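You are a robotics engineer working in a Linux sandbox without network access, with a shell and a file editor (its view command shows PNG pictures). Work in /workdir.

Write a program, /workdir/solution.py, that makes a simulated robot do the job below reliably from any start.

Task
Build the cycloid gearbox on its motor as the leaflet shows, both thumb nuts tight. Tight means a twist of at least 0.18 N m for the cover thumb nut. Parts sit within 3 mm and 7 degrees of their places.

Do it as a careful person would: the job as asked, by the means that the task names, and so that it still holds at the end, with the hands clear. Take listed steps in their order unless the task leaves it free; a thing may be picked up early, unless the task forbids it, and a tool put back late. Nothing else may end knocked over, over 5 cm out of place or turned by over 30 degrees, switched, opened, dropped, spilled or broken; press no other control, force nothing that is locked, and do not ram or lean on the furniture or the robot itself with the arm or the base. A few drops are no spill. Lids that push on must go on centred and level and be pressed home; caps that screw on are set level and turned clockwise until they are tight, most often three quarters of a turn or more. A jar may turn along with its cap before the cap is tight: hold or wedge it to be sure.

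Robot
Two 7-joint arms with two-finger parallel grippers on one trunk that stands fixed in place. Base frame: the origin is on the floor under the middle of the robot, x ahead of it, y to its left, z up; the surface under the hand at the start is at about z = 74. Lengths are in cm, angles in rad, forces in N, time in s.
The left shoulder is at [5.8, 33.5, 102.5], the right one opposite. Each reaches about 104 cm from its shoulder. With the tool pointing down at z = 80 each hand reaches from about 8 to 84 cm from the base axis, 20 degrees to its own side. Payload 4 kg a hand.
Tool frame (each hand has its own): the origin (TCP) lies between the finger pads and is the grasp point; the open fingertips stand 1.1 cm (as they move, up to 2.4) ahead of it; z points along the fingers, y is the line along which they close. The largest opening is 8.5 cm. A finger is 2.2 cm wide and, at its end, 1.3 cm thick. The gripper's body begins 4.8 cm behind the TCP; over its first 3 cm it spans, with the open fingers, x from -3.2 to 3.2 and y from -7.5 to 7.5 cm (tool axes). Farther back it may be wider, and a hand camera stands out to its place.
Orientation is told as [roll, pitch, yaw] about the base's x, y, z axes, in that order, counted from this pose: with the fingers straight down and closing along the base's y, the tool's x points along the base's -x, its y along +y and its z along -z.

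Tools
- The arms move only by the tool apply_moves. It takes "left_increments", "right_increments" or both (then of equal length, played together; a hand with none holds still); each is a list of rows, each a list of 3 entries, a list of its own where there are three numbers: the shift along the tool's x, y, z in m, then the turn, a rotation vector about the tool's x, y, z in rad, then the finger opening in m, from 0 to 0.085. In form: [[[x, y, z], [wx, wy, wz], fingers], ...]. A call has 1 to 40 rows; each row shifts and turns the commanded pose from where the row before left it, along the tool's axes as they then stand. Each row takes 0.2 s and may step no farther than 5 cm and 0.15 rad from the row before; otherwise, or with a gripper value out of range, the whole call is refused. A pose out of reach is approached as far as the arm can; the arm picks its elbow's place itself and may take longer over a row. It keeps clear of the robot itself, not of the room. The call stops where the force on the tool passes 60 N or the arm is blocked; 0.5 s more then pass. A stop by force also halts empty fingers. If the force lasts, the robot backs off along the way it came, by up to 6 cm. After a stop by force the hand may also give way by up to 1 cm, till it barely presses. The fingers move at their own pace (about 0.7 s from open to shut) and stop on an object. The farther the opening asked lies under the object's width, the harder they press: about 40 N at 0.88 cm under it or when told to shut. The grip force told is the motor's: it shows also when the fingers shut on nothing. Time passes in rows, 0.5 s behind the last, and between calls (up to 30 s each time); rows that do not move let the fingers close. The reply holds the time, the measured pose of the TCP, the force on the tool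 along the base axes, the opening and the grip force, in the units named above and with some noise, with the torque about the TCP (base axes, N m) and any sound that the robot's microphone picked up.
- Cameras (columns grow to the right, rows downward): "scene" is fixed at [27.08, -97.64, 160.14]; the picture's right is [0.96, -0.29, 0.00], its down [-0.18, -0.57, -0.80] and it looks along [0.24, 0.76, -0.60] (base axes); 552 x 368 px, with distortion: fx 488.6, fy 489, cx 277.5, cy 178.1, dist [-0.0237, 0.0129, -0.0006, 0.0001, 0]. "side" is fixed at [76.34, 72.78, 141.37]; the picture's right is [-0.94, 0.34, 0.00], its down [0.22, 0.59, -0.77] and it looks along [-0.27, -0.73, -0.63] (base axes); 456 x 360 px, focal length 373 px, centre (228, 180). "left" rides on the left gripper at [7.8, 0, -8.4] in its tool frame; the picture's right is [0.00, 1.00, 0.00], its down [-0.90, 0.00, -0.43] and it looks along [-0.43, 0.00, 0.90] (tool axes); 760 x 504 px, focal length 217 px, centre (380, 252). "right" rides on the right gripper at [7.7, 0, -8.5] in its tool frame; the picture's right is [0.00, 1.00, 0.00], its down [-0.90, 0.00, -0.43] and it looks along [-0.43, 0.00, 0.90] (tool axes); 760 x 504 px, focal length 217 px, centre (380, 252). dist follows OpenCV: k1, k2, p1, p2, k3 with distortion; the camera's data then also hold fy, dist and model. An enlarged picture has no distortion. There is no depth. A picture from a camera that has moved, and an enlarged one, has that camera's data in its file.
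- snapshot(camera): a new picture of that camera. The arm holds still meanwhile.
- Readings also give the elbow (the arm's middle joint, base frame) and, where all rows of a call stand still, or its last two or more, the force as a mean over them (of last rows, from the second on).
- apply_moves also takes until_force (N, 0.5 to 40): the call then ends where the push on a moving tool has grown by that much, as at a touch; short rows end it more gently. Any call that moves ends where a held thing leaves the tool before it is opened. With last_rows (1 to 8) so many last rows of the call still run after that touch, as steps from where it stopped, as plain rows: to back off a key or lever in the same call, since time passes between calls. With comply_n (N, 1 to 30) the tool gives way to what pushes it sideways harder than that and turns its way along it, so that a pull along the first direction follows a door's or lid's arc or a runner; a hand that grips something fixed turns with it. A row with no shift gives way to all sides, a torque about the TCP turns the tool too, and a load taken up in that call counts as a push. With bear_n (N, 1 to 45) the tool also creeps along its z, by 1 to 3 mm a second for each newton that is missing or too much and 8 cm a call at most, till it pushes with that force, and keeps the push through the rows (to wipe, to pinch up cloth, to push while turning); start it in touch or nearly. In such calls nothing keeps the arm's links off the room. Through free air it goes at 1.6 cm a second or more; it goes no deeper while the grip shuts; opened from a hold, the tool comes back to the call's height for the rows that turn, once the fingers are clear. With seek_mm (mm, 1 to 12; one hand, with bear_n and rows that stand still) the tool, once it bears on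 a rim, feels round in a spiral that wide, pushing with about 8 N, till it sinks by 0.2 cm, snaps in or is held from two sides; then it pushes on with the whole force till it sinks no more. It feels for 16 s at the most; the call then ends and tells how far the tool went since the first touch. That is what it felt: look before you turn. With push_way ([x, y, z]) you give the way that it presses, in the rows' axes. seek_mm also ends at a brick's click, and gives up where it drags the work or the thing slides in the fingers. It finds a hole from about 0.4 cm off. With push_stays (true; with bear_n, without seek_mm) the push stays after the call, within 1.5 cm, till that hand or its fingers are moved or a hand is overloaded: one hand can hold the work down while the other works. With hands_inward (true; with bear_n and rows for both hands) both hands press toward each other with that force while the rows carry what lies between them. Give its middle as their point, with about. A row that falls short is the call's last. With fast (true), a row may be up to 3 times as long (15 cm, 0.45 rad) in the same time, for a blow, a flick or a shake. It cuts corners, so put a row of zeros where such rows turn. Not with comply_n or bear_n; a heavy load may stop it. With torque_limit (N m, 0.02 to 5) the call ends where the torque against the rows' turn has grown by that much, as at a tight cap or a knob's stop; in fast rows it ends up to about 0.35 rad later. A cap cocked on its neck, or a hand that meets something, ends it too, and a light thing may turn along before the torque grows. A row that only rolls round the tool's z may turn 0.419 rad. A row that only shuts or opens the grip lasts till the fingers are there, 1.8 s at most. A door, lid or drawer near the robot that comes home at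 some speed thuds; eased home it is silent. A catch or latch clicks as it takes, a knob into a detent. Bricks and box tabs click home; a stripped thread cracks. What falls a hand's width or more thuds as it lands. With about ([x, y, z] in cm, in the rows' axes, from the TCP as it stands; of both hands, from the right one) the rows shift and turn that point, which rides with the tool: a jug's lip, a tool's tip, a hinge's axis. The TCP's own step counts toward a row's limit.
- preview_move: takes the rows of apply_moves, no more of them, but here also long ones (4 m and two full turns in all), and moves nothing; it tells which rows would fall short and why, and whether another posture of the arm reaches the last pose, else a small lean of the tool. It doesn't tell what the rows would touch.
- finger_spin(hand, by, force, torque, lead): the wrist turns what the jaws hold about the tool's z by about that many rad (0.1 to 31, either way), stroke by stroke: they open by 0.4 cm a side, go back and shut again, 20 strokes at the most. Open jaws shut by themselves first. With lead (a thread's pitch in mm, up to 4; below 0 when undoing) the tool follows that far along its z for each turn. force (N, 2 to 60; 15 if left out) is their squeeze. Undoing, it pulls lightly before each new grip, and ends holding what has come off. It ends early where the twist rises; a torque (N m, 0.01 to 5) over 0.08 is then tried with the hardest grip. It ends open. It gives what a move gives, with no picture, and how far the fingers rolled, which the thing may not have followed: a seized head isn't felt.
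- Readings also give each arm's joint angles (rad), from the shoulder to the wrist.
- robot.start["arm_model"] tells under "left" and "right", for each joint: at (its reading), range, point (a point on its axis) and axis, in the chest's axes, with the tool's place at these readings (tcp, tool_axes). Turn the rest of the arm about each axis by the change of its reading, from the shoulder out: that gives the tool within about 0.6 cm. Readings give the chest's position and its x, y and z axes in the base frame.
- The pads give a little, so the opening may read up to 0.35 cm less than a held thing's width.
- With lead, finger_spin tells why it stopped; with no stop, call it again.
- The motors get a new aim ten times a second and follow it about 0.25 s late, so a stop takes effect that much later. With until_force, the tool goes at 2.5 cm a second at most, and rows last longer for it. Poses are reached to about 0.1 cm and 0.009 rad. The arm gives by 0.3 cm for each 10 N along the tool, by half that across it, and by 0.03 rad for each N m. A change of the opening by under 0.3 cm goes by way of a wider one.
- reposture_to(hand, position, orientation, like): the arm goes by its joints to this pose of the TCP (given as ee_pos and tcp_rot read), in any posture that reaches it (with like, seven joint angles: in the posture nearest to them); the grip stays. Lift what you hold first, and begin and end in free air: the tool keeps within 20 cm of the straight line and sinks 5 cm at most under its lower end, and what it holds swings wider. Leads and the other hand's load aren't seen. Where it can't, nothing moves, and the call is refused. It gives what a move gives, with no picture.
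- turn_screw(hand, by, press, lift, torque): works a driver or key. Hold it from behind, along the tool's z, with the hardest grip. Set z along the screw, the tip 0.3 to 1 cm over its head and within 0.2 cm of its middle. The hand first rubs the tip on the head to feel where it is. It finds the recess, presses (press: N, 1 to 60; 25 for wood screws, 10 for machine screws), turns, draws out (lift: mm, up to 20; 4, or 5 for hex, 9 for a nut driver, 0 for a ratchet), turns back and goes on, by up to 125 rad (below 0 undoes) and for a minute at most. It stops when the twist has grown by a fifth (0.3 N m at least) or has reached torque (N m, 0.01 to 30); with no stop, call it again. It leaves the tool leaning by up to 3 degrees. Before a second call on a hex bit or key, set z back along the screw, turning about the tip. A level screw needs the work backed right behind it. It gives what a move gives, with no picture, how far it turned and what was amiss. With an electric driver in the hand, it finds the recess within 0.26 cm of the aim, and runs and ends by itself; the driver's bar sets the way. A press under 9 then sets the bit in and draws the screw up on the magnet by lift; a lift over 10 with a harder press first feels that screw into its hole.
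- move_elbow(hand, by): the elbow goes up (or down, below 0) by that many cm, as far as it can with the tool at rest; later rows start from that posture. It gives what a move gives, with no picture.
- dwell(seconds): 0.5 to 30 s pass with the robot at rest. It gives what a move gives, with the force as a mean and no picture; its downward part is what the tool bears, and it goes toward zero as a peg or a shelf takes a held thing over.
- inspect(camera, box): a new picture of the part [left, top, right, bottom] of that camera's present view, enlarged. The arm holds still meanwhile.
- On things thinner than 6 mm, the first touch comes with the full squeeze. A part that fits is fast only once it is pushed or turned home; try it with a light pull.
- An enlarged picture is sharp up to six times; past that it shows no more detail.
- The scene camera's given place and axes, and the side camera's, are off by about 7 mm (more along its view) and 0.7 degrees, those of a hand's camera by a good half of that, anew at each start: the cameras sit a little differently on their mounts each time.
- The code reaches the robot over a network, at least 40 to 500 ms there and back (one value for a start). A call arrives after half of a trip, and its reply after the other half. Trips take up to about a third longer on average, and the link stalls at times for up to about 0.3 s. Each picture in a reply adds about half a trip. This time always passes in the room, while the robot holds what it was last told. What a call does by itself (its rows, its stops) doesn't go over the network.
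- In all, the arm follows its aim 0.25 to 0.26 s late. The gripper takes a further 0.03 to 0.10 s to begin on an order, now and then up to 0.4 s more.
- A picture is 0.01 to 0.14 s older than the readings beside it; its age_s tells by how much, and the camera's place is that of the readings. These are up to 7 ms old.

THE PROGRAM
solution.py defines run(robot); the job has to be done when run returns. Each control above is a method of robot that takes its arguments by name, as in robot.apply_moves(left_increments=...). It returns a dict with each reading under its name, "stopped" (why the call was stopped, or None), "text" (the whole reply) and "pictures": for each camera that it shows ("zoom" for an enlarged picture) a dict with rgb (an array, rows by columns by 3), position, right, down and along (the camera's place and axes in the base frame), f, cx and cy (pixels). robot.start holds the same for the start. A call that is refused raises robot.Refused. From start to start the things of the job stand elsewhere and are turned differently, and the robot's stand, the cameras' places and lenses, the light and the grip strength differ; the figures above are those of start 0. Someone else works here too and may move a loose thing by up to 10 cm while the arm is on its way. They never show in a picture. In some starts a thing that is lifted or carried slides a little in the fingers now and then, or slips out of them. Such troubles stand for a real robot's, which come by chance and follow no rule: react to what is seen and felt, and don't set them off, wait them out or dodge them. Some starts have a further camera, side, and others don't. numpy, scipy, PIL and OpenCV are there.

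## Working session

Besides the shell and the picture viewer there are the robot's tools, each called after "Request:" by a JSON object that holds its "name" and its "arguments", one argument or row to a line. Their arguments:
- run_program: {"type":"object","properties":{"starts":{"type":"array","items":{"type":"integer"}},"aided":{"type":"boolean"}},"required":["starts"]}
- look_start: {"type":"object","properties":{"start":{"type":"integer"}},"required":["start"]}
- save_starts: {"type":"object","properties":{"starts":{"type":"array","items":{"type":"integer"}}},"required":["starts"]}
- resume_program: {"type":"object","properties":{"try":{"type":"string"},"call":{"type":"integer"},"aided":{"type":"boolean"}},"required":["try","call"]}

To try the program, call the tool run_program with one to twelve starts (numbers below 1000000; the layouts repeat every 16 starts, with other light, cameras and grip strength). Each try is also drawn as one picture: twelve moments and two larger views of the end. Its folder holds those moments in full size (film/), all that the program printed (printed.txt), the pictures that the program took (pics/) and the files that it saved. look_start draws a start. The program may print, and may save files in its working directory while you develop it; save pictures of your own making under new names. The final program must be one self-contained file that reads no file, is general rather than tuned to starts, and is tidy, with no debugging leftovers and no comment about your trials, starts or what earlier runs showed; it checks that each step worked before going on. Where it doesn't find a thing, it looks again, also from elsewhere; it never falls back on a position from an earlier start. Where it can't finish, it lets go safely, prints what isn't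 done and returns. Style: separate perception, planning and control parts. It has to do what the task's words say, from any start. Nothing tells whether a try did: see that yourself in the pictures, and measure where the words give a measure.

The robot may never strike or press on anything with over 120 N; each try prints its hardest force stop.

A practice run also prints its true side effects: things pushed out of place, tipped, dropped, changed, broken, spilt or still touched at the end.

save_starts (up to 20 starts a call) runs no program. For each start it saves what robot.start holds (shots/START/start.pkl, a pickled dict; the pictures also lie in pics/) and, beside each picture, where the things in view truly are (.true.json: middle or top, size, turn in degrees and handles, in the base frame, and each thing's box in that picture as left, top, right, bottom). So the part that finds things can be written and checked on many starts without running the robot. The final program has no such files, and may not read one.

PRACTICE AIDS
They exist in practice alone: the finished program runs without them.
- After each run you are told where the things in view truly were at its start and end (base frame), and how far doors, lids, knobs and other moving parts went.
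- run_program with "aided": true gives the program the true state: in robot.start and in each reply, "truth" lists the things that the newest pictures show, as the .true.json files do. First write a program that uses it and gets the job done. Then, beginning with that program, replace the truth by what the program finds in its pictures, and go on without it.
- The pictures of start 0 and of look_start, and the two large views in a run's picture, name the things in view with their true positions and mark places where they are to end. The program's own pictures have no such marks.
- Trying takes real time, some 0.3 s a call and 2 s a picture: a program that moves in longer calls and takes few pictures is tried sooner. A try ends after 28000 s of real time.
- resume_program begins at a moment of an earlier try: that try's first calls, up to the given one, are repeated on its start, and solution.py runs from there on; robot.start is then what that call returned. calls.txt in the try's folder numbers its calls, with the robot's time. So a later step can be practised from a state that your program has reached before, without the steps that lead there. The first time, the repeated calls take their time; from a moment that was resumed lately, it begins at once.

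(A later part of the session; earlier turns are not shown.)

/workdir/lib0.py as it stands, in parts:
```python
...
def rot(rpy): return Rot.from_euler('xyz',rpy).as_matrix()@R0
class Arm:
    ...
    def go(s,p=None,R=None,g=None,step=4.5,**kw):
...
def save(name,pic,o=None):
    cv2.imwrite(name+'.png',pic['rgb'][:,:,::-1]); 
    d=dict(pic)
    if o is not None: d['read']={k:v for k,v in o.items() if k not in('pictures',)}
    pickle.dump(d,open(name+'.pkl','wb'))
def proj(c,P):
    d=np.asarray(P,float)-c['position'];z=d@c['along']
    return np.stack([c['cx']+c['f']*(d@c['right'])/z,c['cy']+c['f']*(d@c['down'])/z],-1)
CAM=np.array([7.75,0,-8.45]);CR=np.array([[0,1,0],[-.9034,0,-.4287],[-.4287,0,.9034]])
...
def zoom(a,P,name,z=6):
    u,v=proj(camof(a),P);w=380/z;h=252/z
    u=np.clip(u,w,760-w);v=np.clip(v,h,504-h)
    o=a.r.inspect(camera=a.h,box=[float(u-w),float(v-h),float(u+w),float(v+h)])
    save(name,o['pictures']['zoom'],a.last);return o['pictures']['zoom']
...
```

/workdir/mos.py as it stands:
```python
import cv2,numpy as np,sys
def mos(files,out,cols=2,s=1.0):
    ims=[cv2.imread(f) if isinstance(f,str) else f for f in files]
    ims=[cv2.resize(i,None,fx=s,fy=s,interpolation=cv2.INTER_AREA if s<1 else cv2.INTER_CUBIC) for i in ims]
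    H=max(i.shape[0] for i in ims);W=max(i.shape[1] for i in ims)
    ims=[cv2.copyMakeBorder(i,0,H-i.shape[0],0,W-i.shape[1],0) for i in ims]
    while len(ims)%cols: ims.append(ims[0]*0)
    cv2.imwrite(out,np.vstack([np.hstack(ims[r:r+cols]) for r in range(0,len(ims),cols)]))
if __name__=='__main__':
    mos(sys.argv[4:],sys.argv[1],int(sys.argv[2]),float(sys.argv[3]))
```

View /workdir/v/a.png

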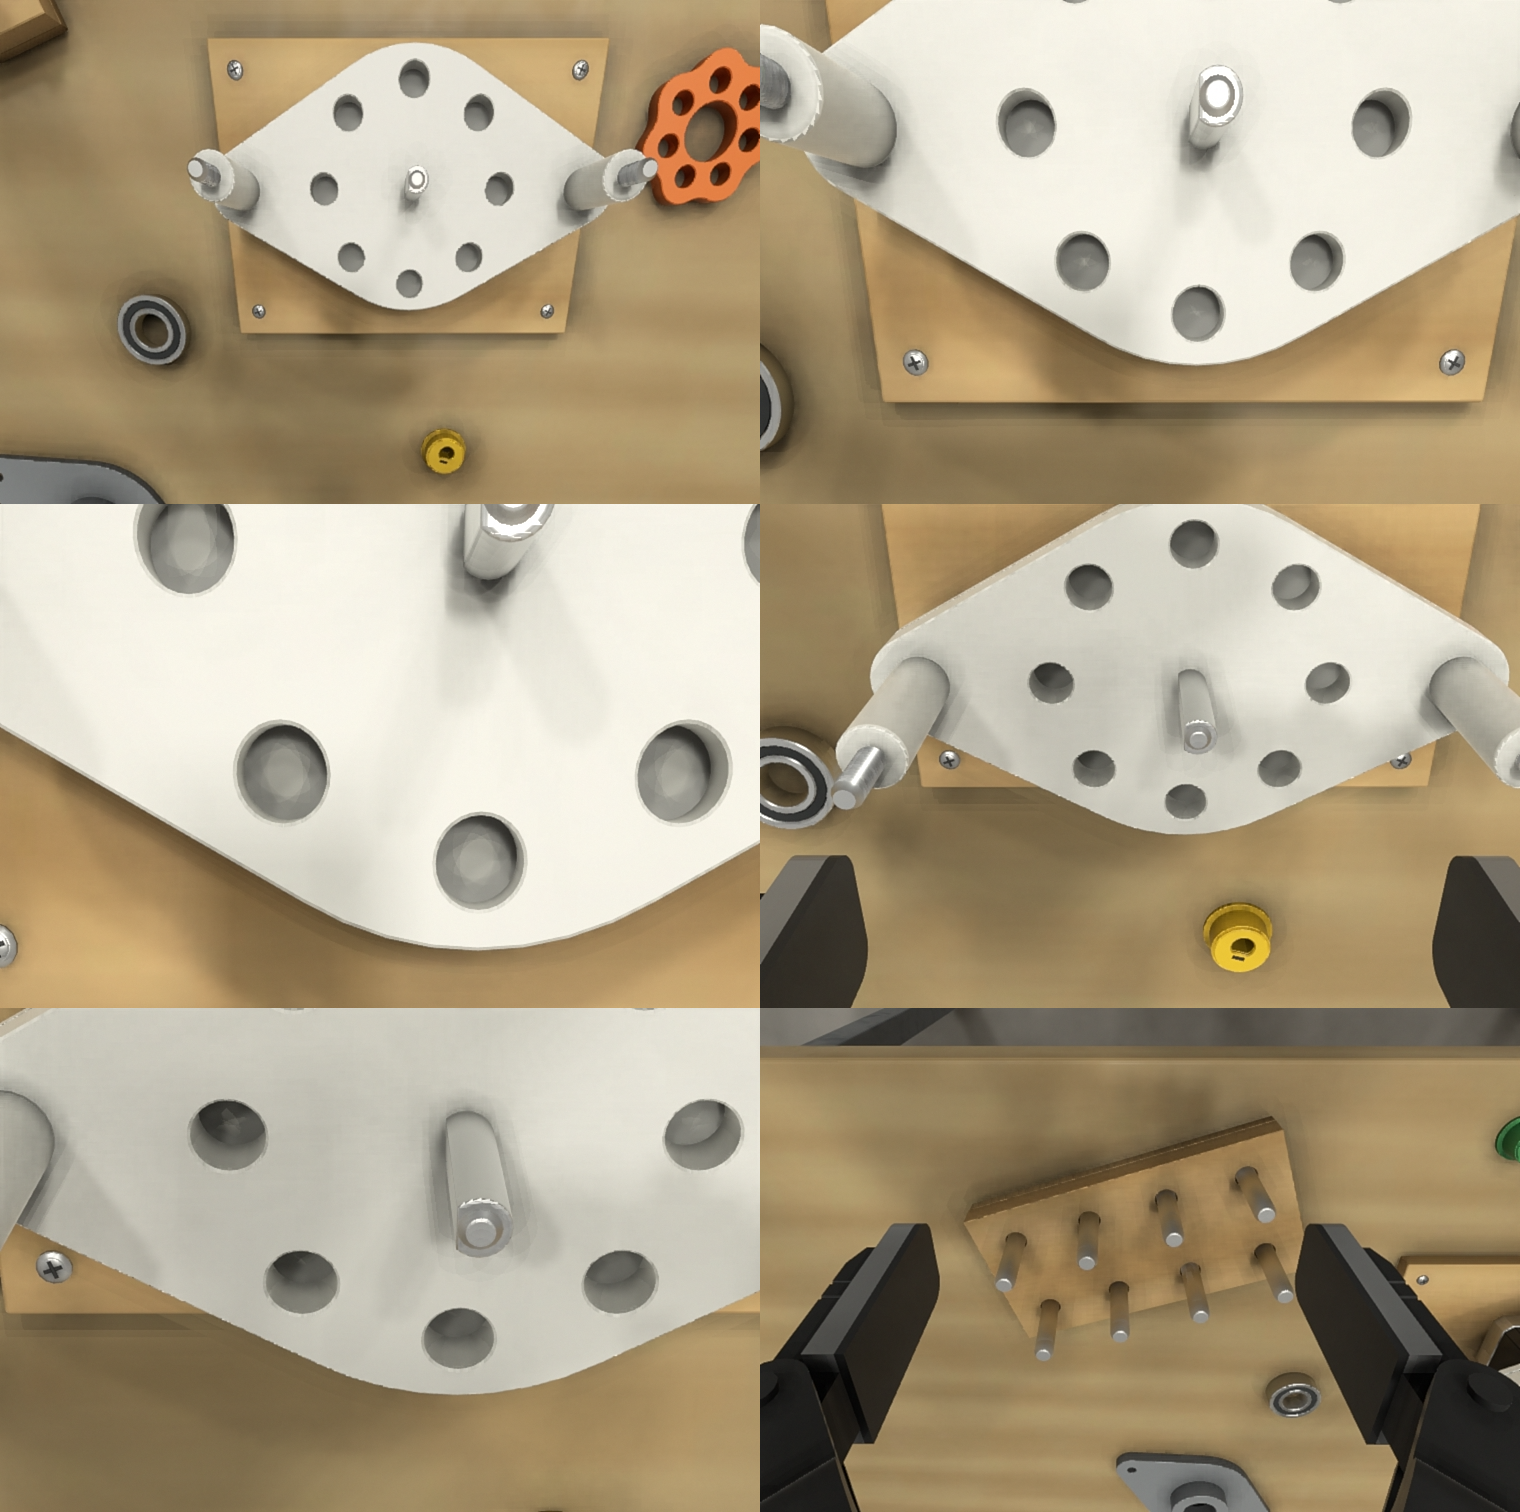

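View /workdir/v/b.png

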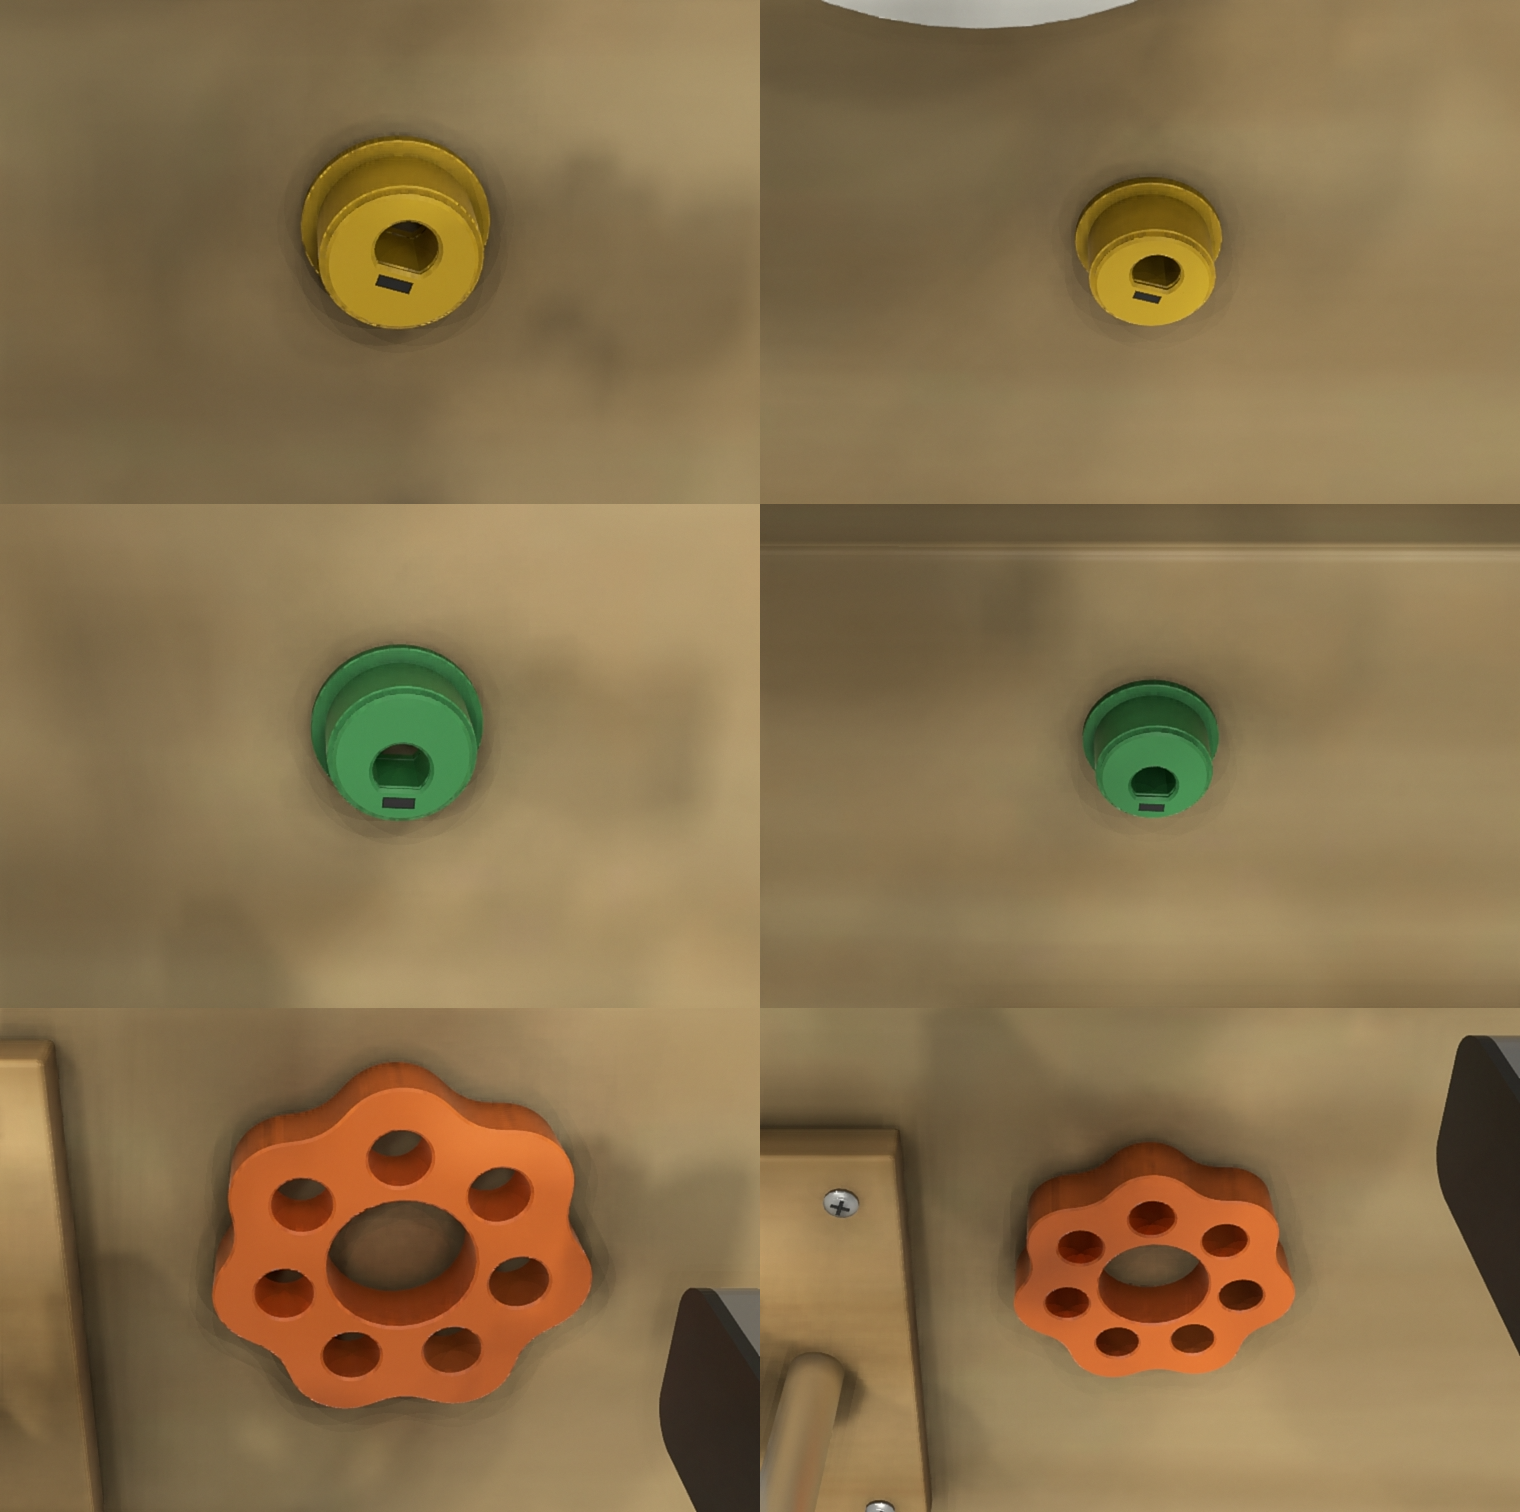

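View /workdir/v/c.png

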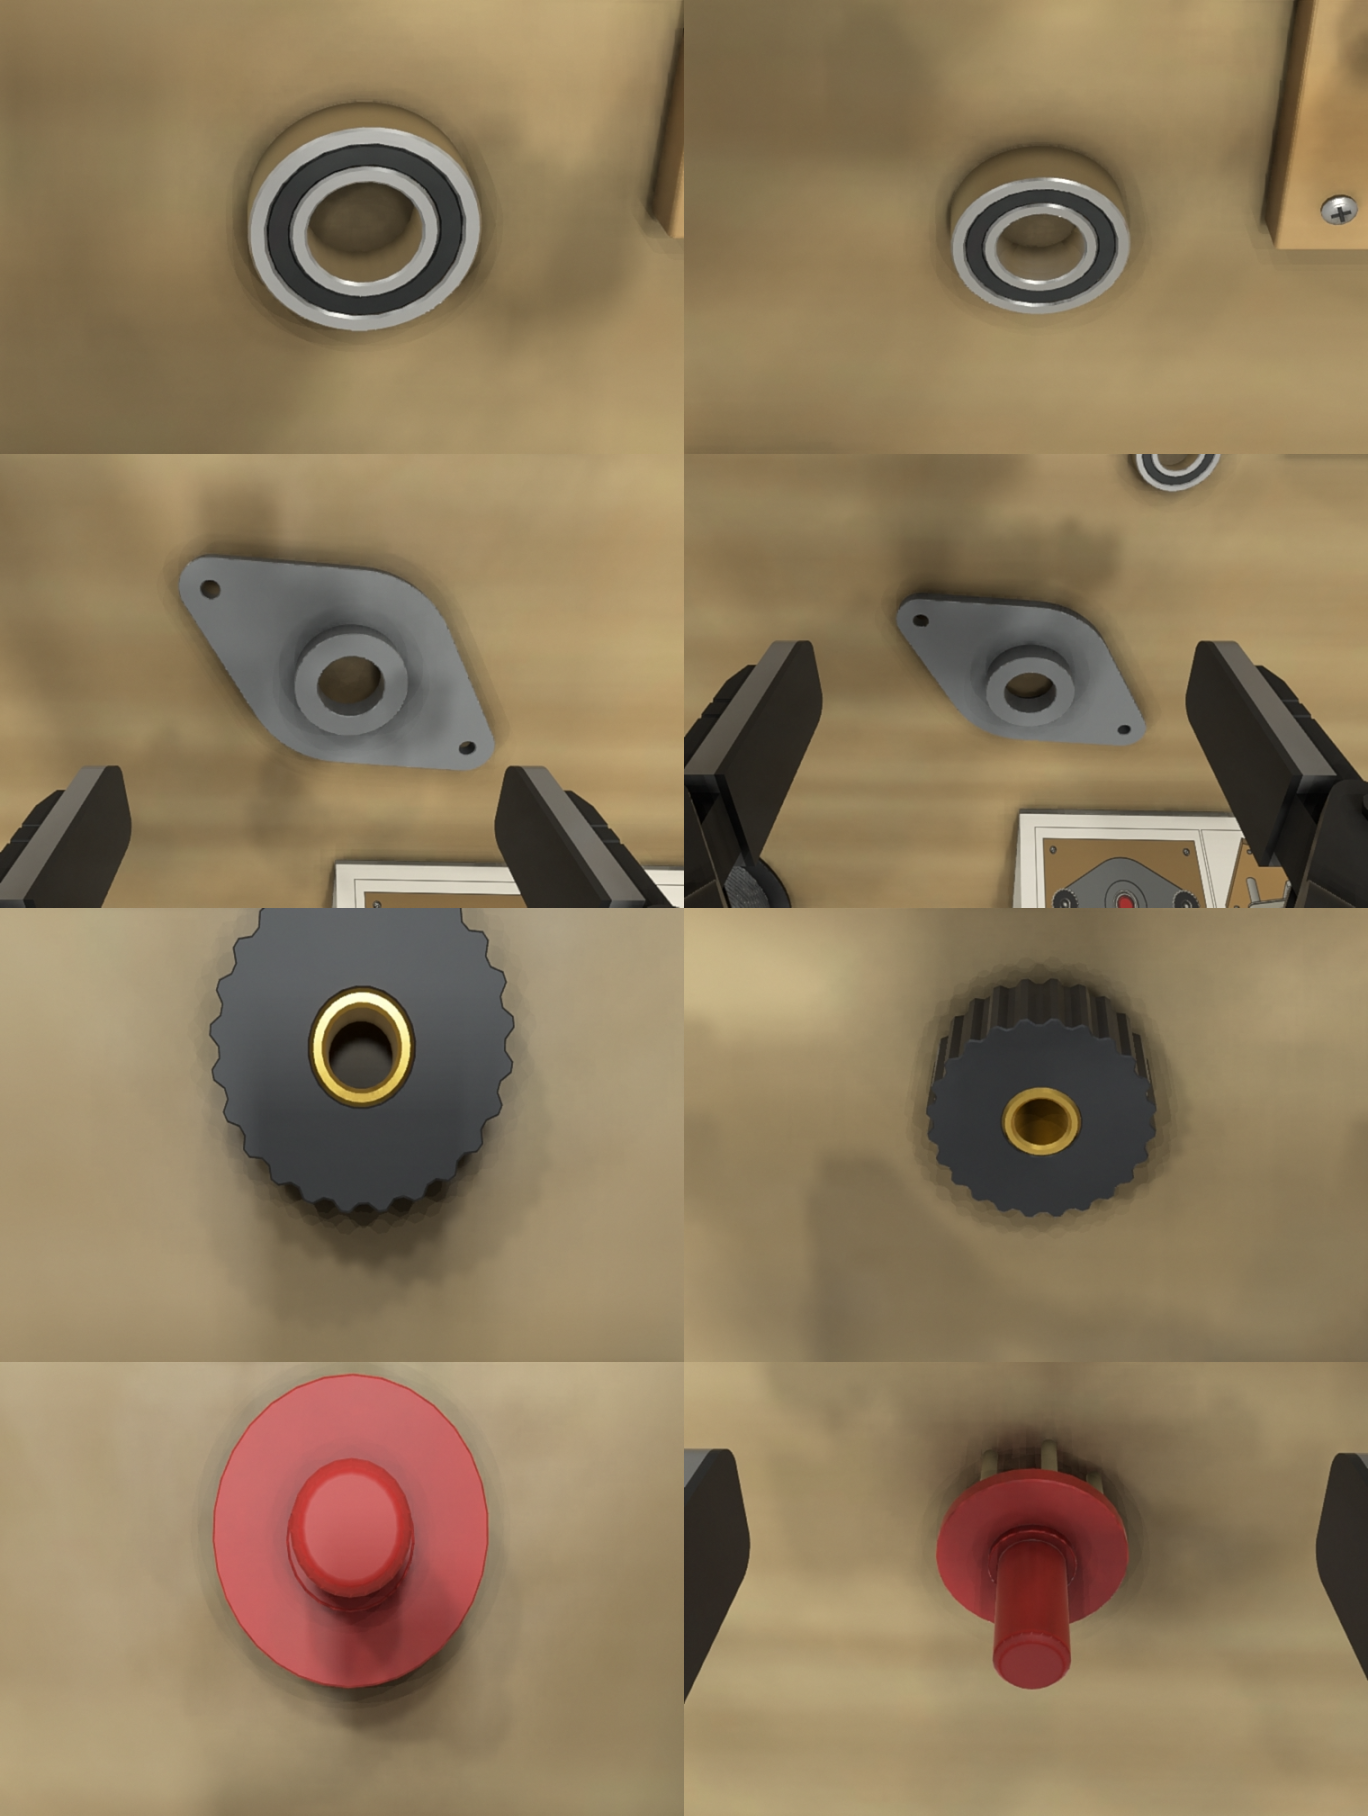

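```bash
cd /workdir; cat > t1.py <<'EOF'
import pickle,json,glob,numpy as np,cv2
from lib0 import *
from mos import mos
def top(c,z,x0=35,x1=105,y0=-55,y1=60,s=0.25):
    X,Y=np.meshgrid(np.arange(x0,x1,s),np.arange(y1,y0,-s),indexing='ij');X=X[::-1]
    uv=proj(c,np.stack([X,Y,X*0+z],-1)).astype(np.float32)
    return cv2.remap(c['rgb'],uv[...,0],uv[...,1],cv2.INTER_LINEAR),X,Y
for i in range(16):
    s=pickle.load(open(f'shots/{i}/start.pkl','rb'));P=s['pictures']
    out=[]
    for c in ['scene','side']:
        im,X,Y=top(P[c],80.5)
        hsv=cv2.cvtColor(im,cv2.COLOR_RGB2HSV)
        m=((hsv[...,1]<50)&(hsv[...,2]>150)).astype(np.uint8)
        m=cv2.morphologyEx(m,cv2.MORPH_CLOSE,np.ones((5,5)))
        n,l,st,ce=cv2.connectedComponentsWithStats(m)
        for k in range(1,n):
            if 800<st[k,4]<2600 and 45<X[l==k].mean()<80: out.append((round(X[l==k].mean(),1),round(Y[l==k].mean(),1)))
    T={}
    for f in glob.glob(f'shots/{i}/pics/*.true.json'):
        for t in json.load(open(f))['things']: T[(t['name'],tuple(t['centre']))]=t
    d=lambda p,sg:round(float(np.hypot(p[0]-5.8,p[1]-33.5*sg)),1)
    far=[(k[0][:6],d(k[1],1),d(k[1],-1)) for k in T if min(d(k[1],1),d(k[1],-1))>70]
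    print(i,[(float(o[0]),float(o[1]),d(o,1),d(o,-1)) for o in out[:1]],[(P[h]['rgb'].shape[:2],P[h]['f'],'dist' in P[h]) for h in('left','right')],far)
EOF
python3 t1.py
```

```text
0 [(57.0, -5.9, 64.6, 58.2)] [((504, 760), 217.4, False), ((504, 760), 217.4, False)] [('yellow', 75.1, 72.0), ('gearbo', 91.4, 70.9)]
1 [(71.6, -35.5, 95.3, 65.8)] [((504, 760), 217.4, False), ((504, 760), 217.4, False)] [('green ', 80.0, 78.1), ('cover ', 84.4, 84.6)]
2 [(63.6, 0.1, 66.8, 66.9)] [((504, 760), 217.4, False), ((504, 760), 217.4, False)] [('yellow', 74.8, 104.0), ('gearbo', 76.4, 77.0)]
3 [(62.4, 3.6, 64.0, 67.7)] [((504, 760), 217.4, False), ((504, 760), 217.4, False)] [('orange', 85.1, 105.2), ('ball b', 77.7, 77.5), ('gearbo', 86.9, 74.0)]
4 [(64.1, -10.1, 72.8, 62.8)] [((504, 760), 217.4, False), ((504, 760), 217.4, False)] [('yellow', 77.4, 73.4), ('gearbo', 100.6, 73.4)]
5 [(64.2, -10.2, 72.9, 62.9)] [((504, 760), 217.4, False), ((504, 760), 217.4, False)] [('yellow', 74.4, 93.7), ('green ', 73.7, 85.2), ('gearbo', 82.5, 75.0), ('cover ', 73.2, 78.2)]
6 [(64.2, -11.2, 73.5, 62.5)] [((504, 760), 217.4, False), ((504, 760), 217.4, False)] [('green ', 81.7, 73.2), ('ball b', 70.9, 82.5), ('cover ', 90.3, 77.5)]
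7 [(68.7, -18.9, 81.9, 64.6)] [((504, 760), 217.4, False), ((504, 760), 217.4, False)] [('blue l', 84.9, 92.7), ('gearbo', 87.1, 81.8)]
8 [(57.8, -16.6, 72.2, 54.7)] [((504, 760), 217.4, False), ((504, 760), 217.4, False)] [('ball b', 71.3, 72.6)]
9 [(62.9, -10.4, 72.0, 61.6)] [((504, 760), 217.4, False), ((504, 760), 217.4, False)] [('green ', 92.3, 75.7), ('output', 74.5, 72.4), ('ball b', 78.7, 93.9), ('gearbo', 102.7, 76.4), ('cover ', 89.6, 81.3)]
10 [(58.3, -5.7, 65.5, 59.4)] [((504, 760), 217.4, False), ((504, 760), 217.4, False)] [('green ', 78.1, 75.7)]
11 [(58.5, -6.4, 66.1, 59.3)] [((504, 760), 217.4, False), ((504, 760), 217.4, False)] [('cover ', 77.6, 79.5)]
12 [(63.6, -14.4, 75.1, 60.9)] [((504, 760), 217.4, False), ((504, 760), 217.4, False)] [('ball b', 70.2, 72.6)]
13 [(62.6, 5.1, 63.5, 68.7)] [((504, 760), 217.4, False), ((504, 760), 217.4, False)] [('green ', 71.1, 106.4), ('gearbo', 76.6, 75.4), ('cover ', 74.8, 89.9)]
14 [(57.6, -14.5, 70.6, 55.2)] [((504, 760), 217.4, False), ((504, 760), 217.4, False)] [('orange', 79.8, 74.5)]
15 [(75.3, -9.7, 81.8, 73.5)] [((504, 760), 217.4, False), ((504, 760), 217.4, False)] [('green ', 76.0, 92.1), ('ball b', 72.2, 79.8), ('gearbo', 85.3, 71.8), ('cover ', 78.8, 77.0)]
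```

```bash
cd /workdir; cat lib0.py > solution.py; cat >> solution.py <<'EOF'
def err(a,o,tag=''):
    p=np.array(o[a.h+'_ee_pos']);R=rot(o[a.h+'_tcp_rot'])
    print(tag,o['clock'],o['stopped'],np.round(p-a.p,2),np.round(Rot.from_matrix(R@a.R.T).as_rotvec(),3),o[a.h+'_joint angles'],o.get(a.h+" joints allow a turn about the tool's z of"))
def run(robot):
    a=Arm(robot,'right');b=Arm(robot,'left')
    b.go([40,45,108])
    H=np.array([58.5,-6,80.5])
    err(a,a.go([60,-10,105]))
    for k,(yaw,pitch,roll,h) in enumerate([(0,0,0,24),(0,0.4,0,22),(0,-.3,0,22),(-1,0,0,22),(-2,0,0,22),(-3,0,0,22),(-3,-.3,0,22),(-1.5,0,.4,22),(-1.5,0,-.4,22),(0,0,0,19)]):
        R=rot([0,0,yaw])@Rot.from_euler('yx',[pitch,roll]).as_matrix()
        d=R@np.array([-0.2,0,0.98])
        p=H-d*h-R@CAM
        err(a,a.go(p,R),'go')
        err(a,robot.dwell(seconds=0.5),' dwell')
        a.last=o=robot.dwell(seconds=1);err(a,o,' dwell')
        zoom(a,H,'c%d'%k,h/9)
    for i in range(3):
        err(a,a.go(a.p+[0.05,0,0]),'small')
    for i in range(3):
        err(a,a.go(a.p),'zero')
    print(robot.preview_move(right_increments=[[[-0.3,0,0],[0,0,0],0.085]]))
    print(robot.preview_move(right_increments=[[[0,0,0],[0,0,-2],0.085]]))
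    for g in [6,4,2,1,0]:
        o=a.go(g=g);print(o['clock'],o['right_opening'],o['right_grip_force']);o=robot.inspect(camera='right',box=[190,200,570,452]);save('f%d'%g,o['pictures']['zoom'],a.last)
EOF
```

```text
(no output)
```

Request:
{"name": "run_program", "arguments": {
  "starts": [0]
}}

```text
start 0: the program ran to its end; ended at 80 s after 60 calls; force stops 0; side effects: none; picture: runs/006_start0/film.png
truly, at the start (base frame, cm): yellow cam middle [71.2, -3.4, 74.6], turned -17.0 degrees; orange lobed disc middle [55.8, 7.6, 74.5], turned -151.0 degrees; green cam middle [44.6, -10.2, 74.6], turned -2.0 degrees; blue lobed disc middle [49.3, 23.2, 74.5], turned -172.0 degrees; ring roller middle [46.0, -24.9, 76.9], turned -71.0 degrees; ring roller middle [47.3, -28.9, 76.9], turned -71.0 degrees; ring roller middle [48.6, -32.9, 76.9], turned -71.0 degrees; ring roller middle [50.0, -36.9, 76.9], turned -71.0 degrees; ring roller middle [50.7, -23.3, 76.9], turned -71.0 degrees; ring roller middle [52.0, -27.3, 76.9], turned -71.0 degrees; ring roller middle [53.4, -31.3, 76.9], turned -71.0 degrees; ring roller middle [54.7, -35.3, 76.9], turned -71.0 degrees; output flange middle [59.8, 38.6, 76.9], turned 89.0 degrees; ball bearing middle [64.2, -19.1, 74.5], turned -109.0 degrees; gearbox cover middle [76.2, -24.8, 74.9], turned 56.0 degrees; cover thumb nut middle [55.9, 21.9, 74.7], turned 172.0 degrees
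truly, at the end (base frame, cm): yellow cam middle [71.2, -3.4, 74.6], turned -17.0 degrees; orange lobed disc middle [55.8, 7.6, 74.5], turned -151.0 degrees; green cam middle [44.6, -10.2, 74.6], turned -2.0 degrees; blue lobed disc middle [49.3, 23.2, 74.5], turned -172.0 degrees; ring roller middle [46.0, -24.9, 76.9], turned -71.0 degrees; ring roller middle [47.3, -28.9, 76.9], turned -71.0 degrees; ring roller middle [48.6, -32.9, 76.9], turned -71.0 degrees; ring roller middle [50.0, -36.9, 76.9], turned -71.0 degrees; ring roller middle [50.7, -23.3, 76.9], turned -71.0 degrees; ring roller middle [52.0, -27.3, 76.9], turned -71.0 degrees; ring roller middle [53.4, -31.3, 76.9], turned -71.0 degrees; ring roller middle [54.7, -35.3, 76.9], turned -71.0 degrees; output flange middle [59.8, 38.6, 76.9], turned 89.0 degrees; ball bearing middle [64.2, -19.1, 74.5], turned -109.0 degrees; gearbox cover middle [76.2, -24.8, 74.9], turned 56.0 degrees; cover thumb nut middle [55.9, 21.9, 74.7], turned 172.0 degrees
2.61 -0.1   1.45] [ 0.002 -0.184 -0.002] [0.269, 1.023, -0.419, 0.611, 0.272, 1.752, 1.126] None
 dwell 50.0 None [-2.61 -0.1   1.44] [ 0.002 -0.184 -0.002] [0.269, 1.023, -0.419, 0.611, 0.272, 1.752, 1.126] None
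go 53.0 None [-2.46  0.07 -0.44] [ 0.004 -0.185  0.005] [0.531, 0.382, -0.18, 2.049, 1.098, 0.445, 0.016] [5.236, -3.142]
 dwell 54.4 None [-2.42  0.05 -0.42] [ 0.002 -0.186  0.004] [0.531, 0.382, -0.18, 2.047, 1.096, 0.449, 0.017] None
 dwell 56.2 None [-2.42  0.05 -0.41] [ 0.002 -0.186  0.004] [0.531, 0.382, -0.18, 2.047, 1.096, 0.449, 0.017] None
go 60.1 None [-2.34 -0.1   1.21] [ 0.002 -0.183  0.   ] [0.058, 0.88, -0.946, 1.278, 0.862, 1.222, 2.108] [6.283, -1.047]
 dwell 61.5 None [-2.32 -0.16  1.27] [ 0.004 -0.185 -0.002] [0.056, 0.878, -0.946, 1.279, 0.862, 1.22, 2.107] None
 dwell 63.2 None [-2.32 -0.16  1.26] [ 0.004 -0.185 -0.002] [0.056, 0.878, -0.946, 1.279, 0.862, 1.22, 2.107] None
small 64.8 None [-2.37 -0.16  1.26] [ 0.004 -0.185 -0.002] [0.056, 0.878, -0.946, 1.279, 0.862, 1.22, 2.107] [6.283, -1.047]
small 65.8 None [-2.29 -0.08  1.27] [ 0.002 -0.185 -0.002] [0.059, 0.881, -0.944, 1.272, 0.862, 1.222, 2.108] [6.283, -1.047]
small 66.8 None [-2.34 -0.09  1.28] [ 0.004 -0.185 -0.002] [0.059, 0.88, -0.944, 1.274, 0.862, 1.222, 2.108] [6.283, -1.047]
zero 67.8 None [-2.34 -0.09  1.28] [ 0.004 -0.185 -0.002] [0.059, 0.88, -0.944, 1.274, 0.862, 1.222, 2.108] [6.283, -1.047]
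zero 68.8 None [-2.26 -0.12  1.25] [ 0.004 -0.185 -0.002] [0.059, 0.881, -0.944, 1.271, 0.862, 1.223, 2.11] [6.283, -1.047]
zero 69.8 None [-2.26 -0.12  1.26] [ 0.004 -0.185 -0.002] [0.059, 0.881, -0.944, 1.271, 0.862, 1.223, 2.11] [6.283, -1.047]
{'stopped': None, 'text': 'right hand would fall short: row 1 (row 1: joint 4 at its end (1 is at the shoulder); short by 13.8 cm and 0.0 rad; no clear posture reaches the last pose from here)', 'right hand would fall short': 'row 1 (row 1: joint 4 at its end (1 is at the shoulder); short by 13.8 cm and 0.0 rad; no clear posture reaches the last pose from here)', 'pictures': {}}
{'stopped': None, 'text': 'right hand would fall short: row 1 (row 1: joint 7 at its end (1 is at the shoulder); short by 0.1 cm and 0.838 rad; another posture of the arm reaches the last pose)', 'right hand would fall short': 'row 1 (row 1: joint 7 at its end (1 is at the shoulder); short by 0.1 cm and 0.838 rad; another posture of the arm reaches the last pose)', 'pictures': {}}
71.9 6.05 0.0
73.6 4.0 0.0
75.3 2.03 0.2
77.1 1.04 0.1
78.8 0.0 30.3
```

```bash
cd /workdir; head -24 runs/006_start0/printed.txt | cut -c1-170; R=runs/006_start0;python3 mos.py v/a.png 4 0.5 $R/c?.png $R/f?.png
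```

```text
 3.9 None [-0.25  0.02  0.16] [-0.002  0.003  0.   ] [0.11, 0.826, -0.88, 0.798, 0.607, 1.714, 2.44] [5.934, -0.698]
go 5.3 None [-0.09 -0.1   0.16] [-0.002  0.     0.   ] [0.159, 0.937, -0.836, 0.892, 0.642, 1.525, 2.367] [5.934, -0.698]
 dwell 6.7 None [-0.09 -0.14  0.22] [ 0.002 -0.002  0.   ] [0.155, 0.934, -0.838, 0.895, 0.641, 1.522, 2.367] None
 dwell 8.4 None [-0.1  -0.14  0.21] [0. 0. 0.] [0.155, 0.934, -0.838, 0.895, 0.641, 1.522, 2.367] None
go 10.6 None [-2.44 -0.03  2.16] [ 0.002 -0.189 -0.004] [0.349, 1.243, -0.775, 0.154, 0.642, 1.976, 2.648] [5.76, -0.349]
 dwell 11.9 None [-2.45 -0.04  2.13] [-0.    -0.189 -0.003] [0.349, 1.243, -0.775, 0.154, 0.642, 1.976, 2.648] None
 dwell 13.7 None [-2.45 -0.04  2.13] [-0.    -0.189 -0.003] [0.349, 1.243, -0.775, 0.154, 0.642, 1.976, 2.648] None
go 16.9 None [-2.85 -0.02  0.48] [ 0.    -0.187  0.002] [0.215, 0.548, -0.667, 1.73, 0.972, 0.822, 1.756] [6.283, -1.396]
 dwell 18.1 None [-2.82  0.    0.44] [-0.002 -0.185  0.001] [0.213, 0.55, -0.668, 1.728, 0.97, 0.824, 1.758] None
 dwell 19.9 None [-2.82  0.    0.45] [-0.002 -0.185  0.001] [0.213, 0.55, -0.668, 1.728, 0.97, 0.824, 1.758] None
go 22.9 None [-2.76 -0.1   0.79] [ 0.002 -0.181 -0.002] [0.147, 0.66, -0.588, 1.389, 0.515, 1.077, 1.309] [5.411, -2.094]
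 dwell 24.2 None [-2.72 -0.05  0.79] [ 0.    -0.182  0.003] [0.148, 0.661, -0.588, 1.388, 0.517, 1.077, 1.311] None
 dwell 26.2 None [-2.72 -0.05  0.79] [ 0.    -0.182  0.003] [0.148, 0.661, -0.588, 1.388, 0.517, 1.077, 1.311] None
go 29.1 None [-2.71 -0.01  0.12] [-0.002 -0.185 -0.002] [0.295, 0.557, -0.342, 1.518, 0.344, 0.962, 0.386] [4.538, -3.142]
 dwell 30.5 None [-2.71  0.02  0.07] [-0.003 -0.184  0.001] [0.295, 0.56, -0.342, 1.517, 0.346, 0.963, 0.387] None
 dwell 32.3 None [-2.71  0.02  0.08] [-0.003 -0.184  0.001] [0.295, 0.559, -0.342, 1.517, 0.346, 0.963, 0.387] None
go 35.2 None [-2.62 -0.1  -0.25] [ 0.002 -0.181 -0.006] [0.513, 0.531, -0.089, 1.543, 0.18, 0.925, -0.548] [3.491, -4.189]
 dwell 36.5 None [-2.63 -0.08 -0.18] [ 0.004 -0.182 -0.002] [0.511, 0.529, -0.091, 1.543, 0.18, 0.925, -0.545] None
 dwell 38.3 None [-2.63 -0.08 -0.18] [ 0.004 -0.182 -0.002] [0.511, 0.529, -0.091, 1.543, 0.18, 0.925, -0.545] None
go 40.2 None [-2.71 -0.02  0.67] [-0.001 -0.188  0.004] [0.431, 0.801, -0.124, 0.979, 0.072, 1.478, -0.391] [2.967, -3.84]
 dwell 41.5 None [-2.76 -0.04  0.59] [-0.001 -0.188  0.004] [0.431, 0.803, -0.124, 0.981, 0.073, 1.478, -0.393] None
 dwell 43.3 None [-2.76 -0.04  0.59] [-0.001 -0.188  0.004] [0.431, 0.803, -0.124, 0.981, 0.073, 1.478, -0.393] None
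go 47.0 None [-2.58 -0.13  1.47] [ 0.004 -0.184 -0.   ] [0.267, 1.021, -0.421, 0.611, 0.272, 1.751, 1.127] [4.363, -2.094]
 dwell 48.2 None [-2.61 -0.1   1.45] [ 0.002 -0.184 -0.002] [0.269, 1.023, -0.419, 0.611, 0.272, 1.752, 1.126] None
```

View /workdir/v/a.png

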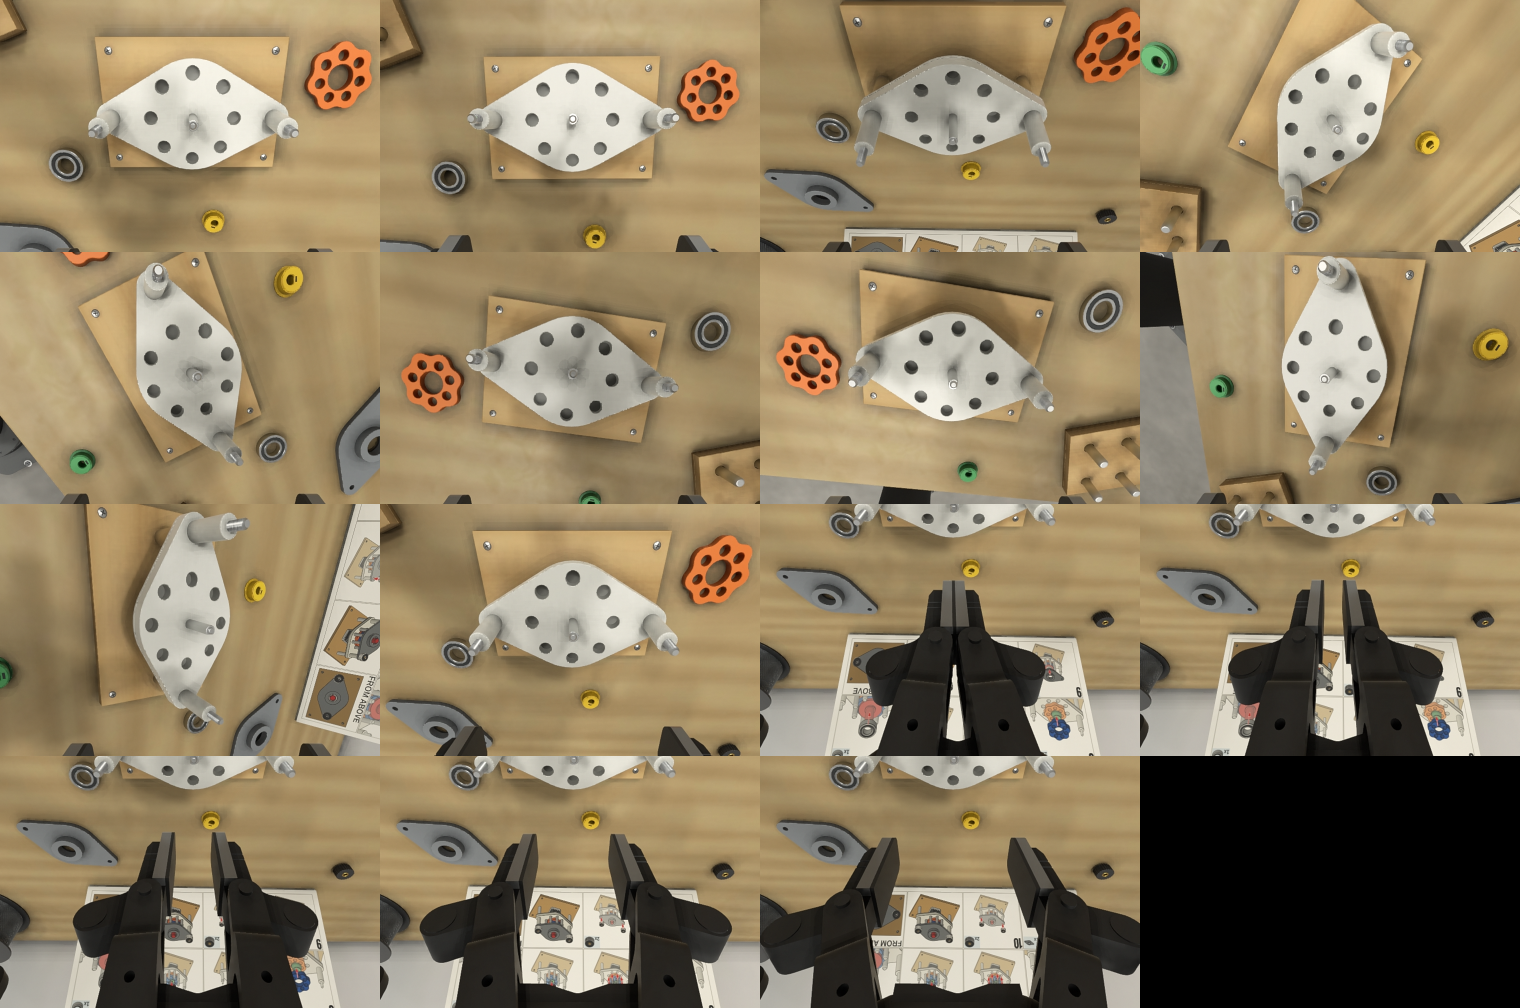

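```bash
cd /workdir; cat > geo.py <<'EOF'
import numpy as np, cv2, pickle
from scipy.spatial.transform import Rotation as Rot
from scipy.optimize import least_squares
class View:
    def __init__(s,pic,mount=np.zeros(6)):
        s.pic=pic;s.rgb=pic['rgb'];s.f=pic['f'];s.c=np.array([pic['cx'],pic['cy']],float)
        A=np.array([pic['right'],pic['down'],pic['along']],float).T
        u,_,v=np.linalg.svd(A);s.A0=u@v;s.p0=np.array(pic['position'],float);s.set(mount)
    def set(s,m):
        s.A=s.A0@Rot.from_rotvec(m[3:]).as_matrix();s.p=s.p0+s.A0@m[:3];return s
    def proj(s,P):
        q=(np.asarray(P,float)-s.p)@s.A
        return s.c-0.5+s.f*q[...,:2]/q[...,2:]
    def ray(s,uv):
        q=(np.asarray(uv,float)+0.5-s.c)/s.f
        return np.concatenate([q,np.ones(q.shape[:-1]+(1,))],-1)@s.A.T
    def onz(s,uv,z):
        d=s.ray(uv);return s.p+d*((z-s.p[2])/d[...,2:])
    def top(s,c,z,half,res):
        g=np.arange(-half,half,res)
        X,Y=np.meshgrid(c[0]+g,c[1]+g,indexing='ij')
        uv=s.proj(np.stack([X,Y,X*0+z],-1)).astype(np.float32)
        return cv2.remap(s.rgb,uv[...,0],uv[...,1],cv2.INTER_LINEAR),X,Y
def load(f): return pickle.load(open(f,'rb'))
def circle(c,r,n=48):
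    a=np.arange(n)*2*np.pi/n;N=np.stack([np.cos(a),np.sin(a),a*0],1)
    return np.array(c,float)+r*N,N
def edges(v,img,P,N,reach,sign=0):
    uv=v.proj(P);T=np.cross([0,0,1.],N);t=v.proj(P+.01*T)-uv;t/=np.linalg.norm(t,axis=1)[:,None]
    n=np.stack([t[:,1],-t[:,0]],1);n*=np.sign(((v.proj(P+.01*N)-uv)*n).sum(1))[:,None]
    s=np.arange(-reach,reach+.01,.5)
    q=(uv[:,None]+s[None,:,None]*n[:,None]).astype(np.float32)
    pr=cv2.remap(img,q[...,0],q[...,1],cv2.INTER_LINEAR,borderMode=cv2.BORDER_REPLICATE)
    g=np.gradient(pr,axis=1)
    g=np.linalg.norm(g,axis=2) if g.ndim==3 else (g*sign if sign else abs(g))
    k=g[:,1:-1].argmax(1)+1;i=np.arange(len(k))
    a,b,c=g[i,k-1],g[i,k],g[i,k+1];d=s[k]+.5*np.clip(.5*(a-c)/np.minimum(a-2*b+c,-1e-6),-1,1)
    return uv+d[:,None]*n,n,b
def draw(v,Ps,s=1):
    im=cv2.resize(v.rgb[:,:,::-1],None,fx=s,fy=s,interpolation=cv2.INTER_CUBIC)
    for P in Ps:
        for u in v.proj(P).reshape(-1,2):
            x,y=(int(round((u[0]+.5)*s-.5)),int(round((u[1]+.5)*s-.5)))
            cv2.circle(im,(x,y),1 if s>1 else 0,(255,0,255),-1)
    return im
EOF
cat > t2.py <<'EOF'
from geo import *
from mos import mos
V=[View(load(f'runs/006_start0/c{k}.pkl')) for k in range(10)]
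# blobs
def blobs(v):
    hsv=cv2.cvtColor(v.rgb,cv2.COLOR_RGB2HSV);g=v.rgb.min(2)
    m=((hsv[...,1]<45)&(g>150)).astype(np.uint8)
    cs,h=cv2.findContours(m,cv2.RETR_CCOMP,cv2.CHAIN_APPROX_NONE)
    return np.array([c[:,0].mean(0) for c,hh in zip(cs,h[0]) if hh[3]>=0 and 250<cv2.contourArea(c)<1500])
B=[blobs(v) for v in V]
for z in [79,80,81,82]:
    print(z,[v.onz(b,z).mean(0).round(2)[:2].tolist() for v,b in zip(V,B) if len(b)==8])
EOF
python3 t2.py
```

```text
79 [[57.91, -5.75]]
80 [[57.93, -5.77]]
81 [[57.95, -5.78]]
82 [[57.97, -5.79]]
```

```bash
cd /workdir; cat > t2.py <<'EOF'
from geo import *
from mos import mos
V=[View(load(f'runs/006_start0/c{k}.pkl')) for k in range(10)]
G=[cv2.GaussianBlur(v.rgb.astype(np.float32).mean(2),(0,0),.7) for v in V]
def model(x):
    cx,cy,z,yaw,Rr,r=x[:6]
    o=[circle([cx+Rr*np.cos(yaw+k*np.pi/4),cy+Rr*np.sin(yaw+k*np.pi/4),z],r,24) for k in range(8)]
    return np.vstack([a for a,b in o]),np.vstack([b for a,b in o])
# coarse per-view
from scipy.signal import fftconvolve
cen=[]
for v in V:
    im,X,Y=v.top([58,-6],80,8,.1);g=im.mean(2);best=None
    for Rr in [3.1,3.2,3.3,3.4,3.5]:
        yy,xx=np.mgrid[-45:46,-45:46]*.1;K=np.zeros_like(xx)
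        for k in range(8):
            d=np.hypot(xx-Rr*np.cos(k*np.pi/4),yy-Rr*np.sin(k*np.pi/4));K+=(d<.5)*-1.+((d>.55)&(d<.745))
        s=fftconvolve(g-g.mean(),K,'same');i=np.unravel_index(s.argmax(),s.shape)
        if best is None or s[i]>best[0]:best=(s[i],Rr,X[i],Y[i])
    cen.append(best[2:]);print(np.round(best,2))
    v.x0=np.array([best[2],best[3],80,0,best[1],.53])
E=[]
for v,g in zip(V,G):
    x=v.x0.copy()
    for reach in [10,6,3]:
        P,N=model(x);q,n,w=edges(v,g,P,N,reach,1)
        x=least_squares(lambda y:np.r_[((v.proj(model(y)[0])-q)*n).sum(1),100*(y[2]-80)],x,loss='cauchy',f_scale=.5).x
    E.append((q,n));print(x.round(3))
def res(x):
    P=model(x)[0];return np.concatenate([((v.set(x[6:]).proj(P)-q)*n).sum(1) for v,(q,n) in zip(V,E)])
r=least_squares(res,np.r_[x,np.zeros(6)],loss='cauchy',f_scale=.5);print(r.x.round(4),[np.median(abs(a)).round(2) for a in r.fun.reshape(10,-1)])
np.save('cal0.npy',r.x)
for v,(q,n) in zip(V,E):
    v.set(r.x[6:]);y=least_squares(lambda y:((v.proj(model(np.r_[y,r.x[2:6]])[0])-q)*n).sum(1),r.x[:2],loss='cauchy',f_scale=.5).x;print((y-r.x[:2]).round(3))
EOF
python3 t2.py
```

```text
[ 6.759621e+04  3.400000e+00  5.790000e+01 -5.700000e+00]
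[ 6.357522e+04  3.400000e+00  5.790000e+01 -5.800000e+00]
[ 5.797876e+04  3.400000e+00  5.800000e+01 -5.700000e+00]
[ 7.089604e+04  3.400000e+00  5.830000e+01 -5.600000e+00]
[ 6.252587e+04  3.400000e+00  5.860000e+01 -5.800000e+00]
[ 5.990396e+04  3.400000e+00  5.860000e+01 -6.100000e+00]
[ 7.726942e+04  3.400000e+00  5.860000e+01 -6.100000e+00]
[ 7.013096e+04  3.400000e+00  5.840000e+01 -5.600000e+00]
[ 6.349251e+04  3.400000e+00  5.860000e+01 -5.700000e+00]
[ 6.199028e+04  3.400000e+00  5.800000e+01 -5.700000e+00]
[ 5.795e+01 -5.734e+00  8.000e+01  1.000e-03  3.406e+00  5.490e-01]
[ 5.7941e+01 -5.7660e+00  8.0000e+01  1.0000e-03  3.4240e+00  5.5600e-01]
[ 5.7967e+01 -5.7420e+00  8.0000e+01  1.0000e-03  3.3950e+00  5.4100e-01]
[ 5.8314e+01 -5.6060e+00  8.0000e+01  2.0000e-03  3.4170e+00  5.5000e-01]
[ 5.8617e+01 -5.7760e+00  8.0000e+01  1.0000e-03  3.4270e+00  5.5300e-01]
[58.6   -6.126 80.     0.     3.432  0.555]
[ 5.8585e+01 -6.1230e+00  8.0000e+01  1.0000e-03  3.4170e+00  5.5200e-01]
[ 5.8455e+01 -5.6350e+00  8.0000e+01  1.0000e-03  3.4060e+00  5.4800e-01]
[58.567 -5.672 80.     0.     3.439  0.548]
[ 5.7978e+01 -5.7420e+00  8.0000e+01  1.0000e-03  3.4190e+00  5.4800e-01]
[ 5.82620e+01 -5.95940e+00  8.01463e+01  2.90000e-03  3.30900e+00
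  5.32300e-01 -1.87200e-01  9.37000e-02  6.88800e-01 -2.10000e-03
 -3.00000e-04 -2.20000e-03] [np.float64(0.29), np.float64(0.36), np.float64(0.25), np.float64(0.28), np.float64(0.21), np.float64(0.26), np.float64(0.22), np.float64(0.28), np.float64(0.18), np.float64(0.19)]
[-0.013  0.009]
[-0.009 -0.021]
[0.008 0.005]
[ 0.006 -0.015]
[0.008 0.01 ]
[-0.009  0.002]
[0.    0.007]
[0.016 0.004]
[-0.002 -0.004]
[-0.002  0.001]
```

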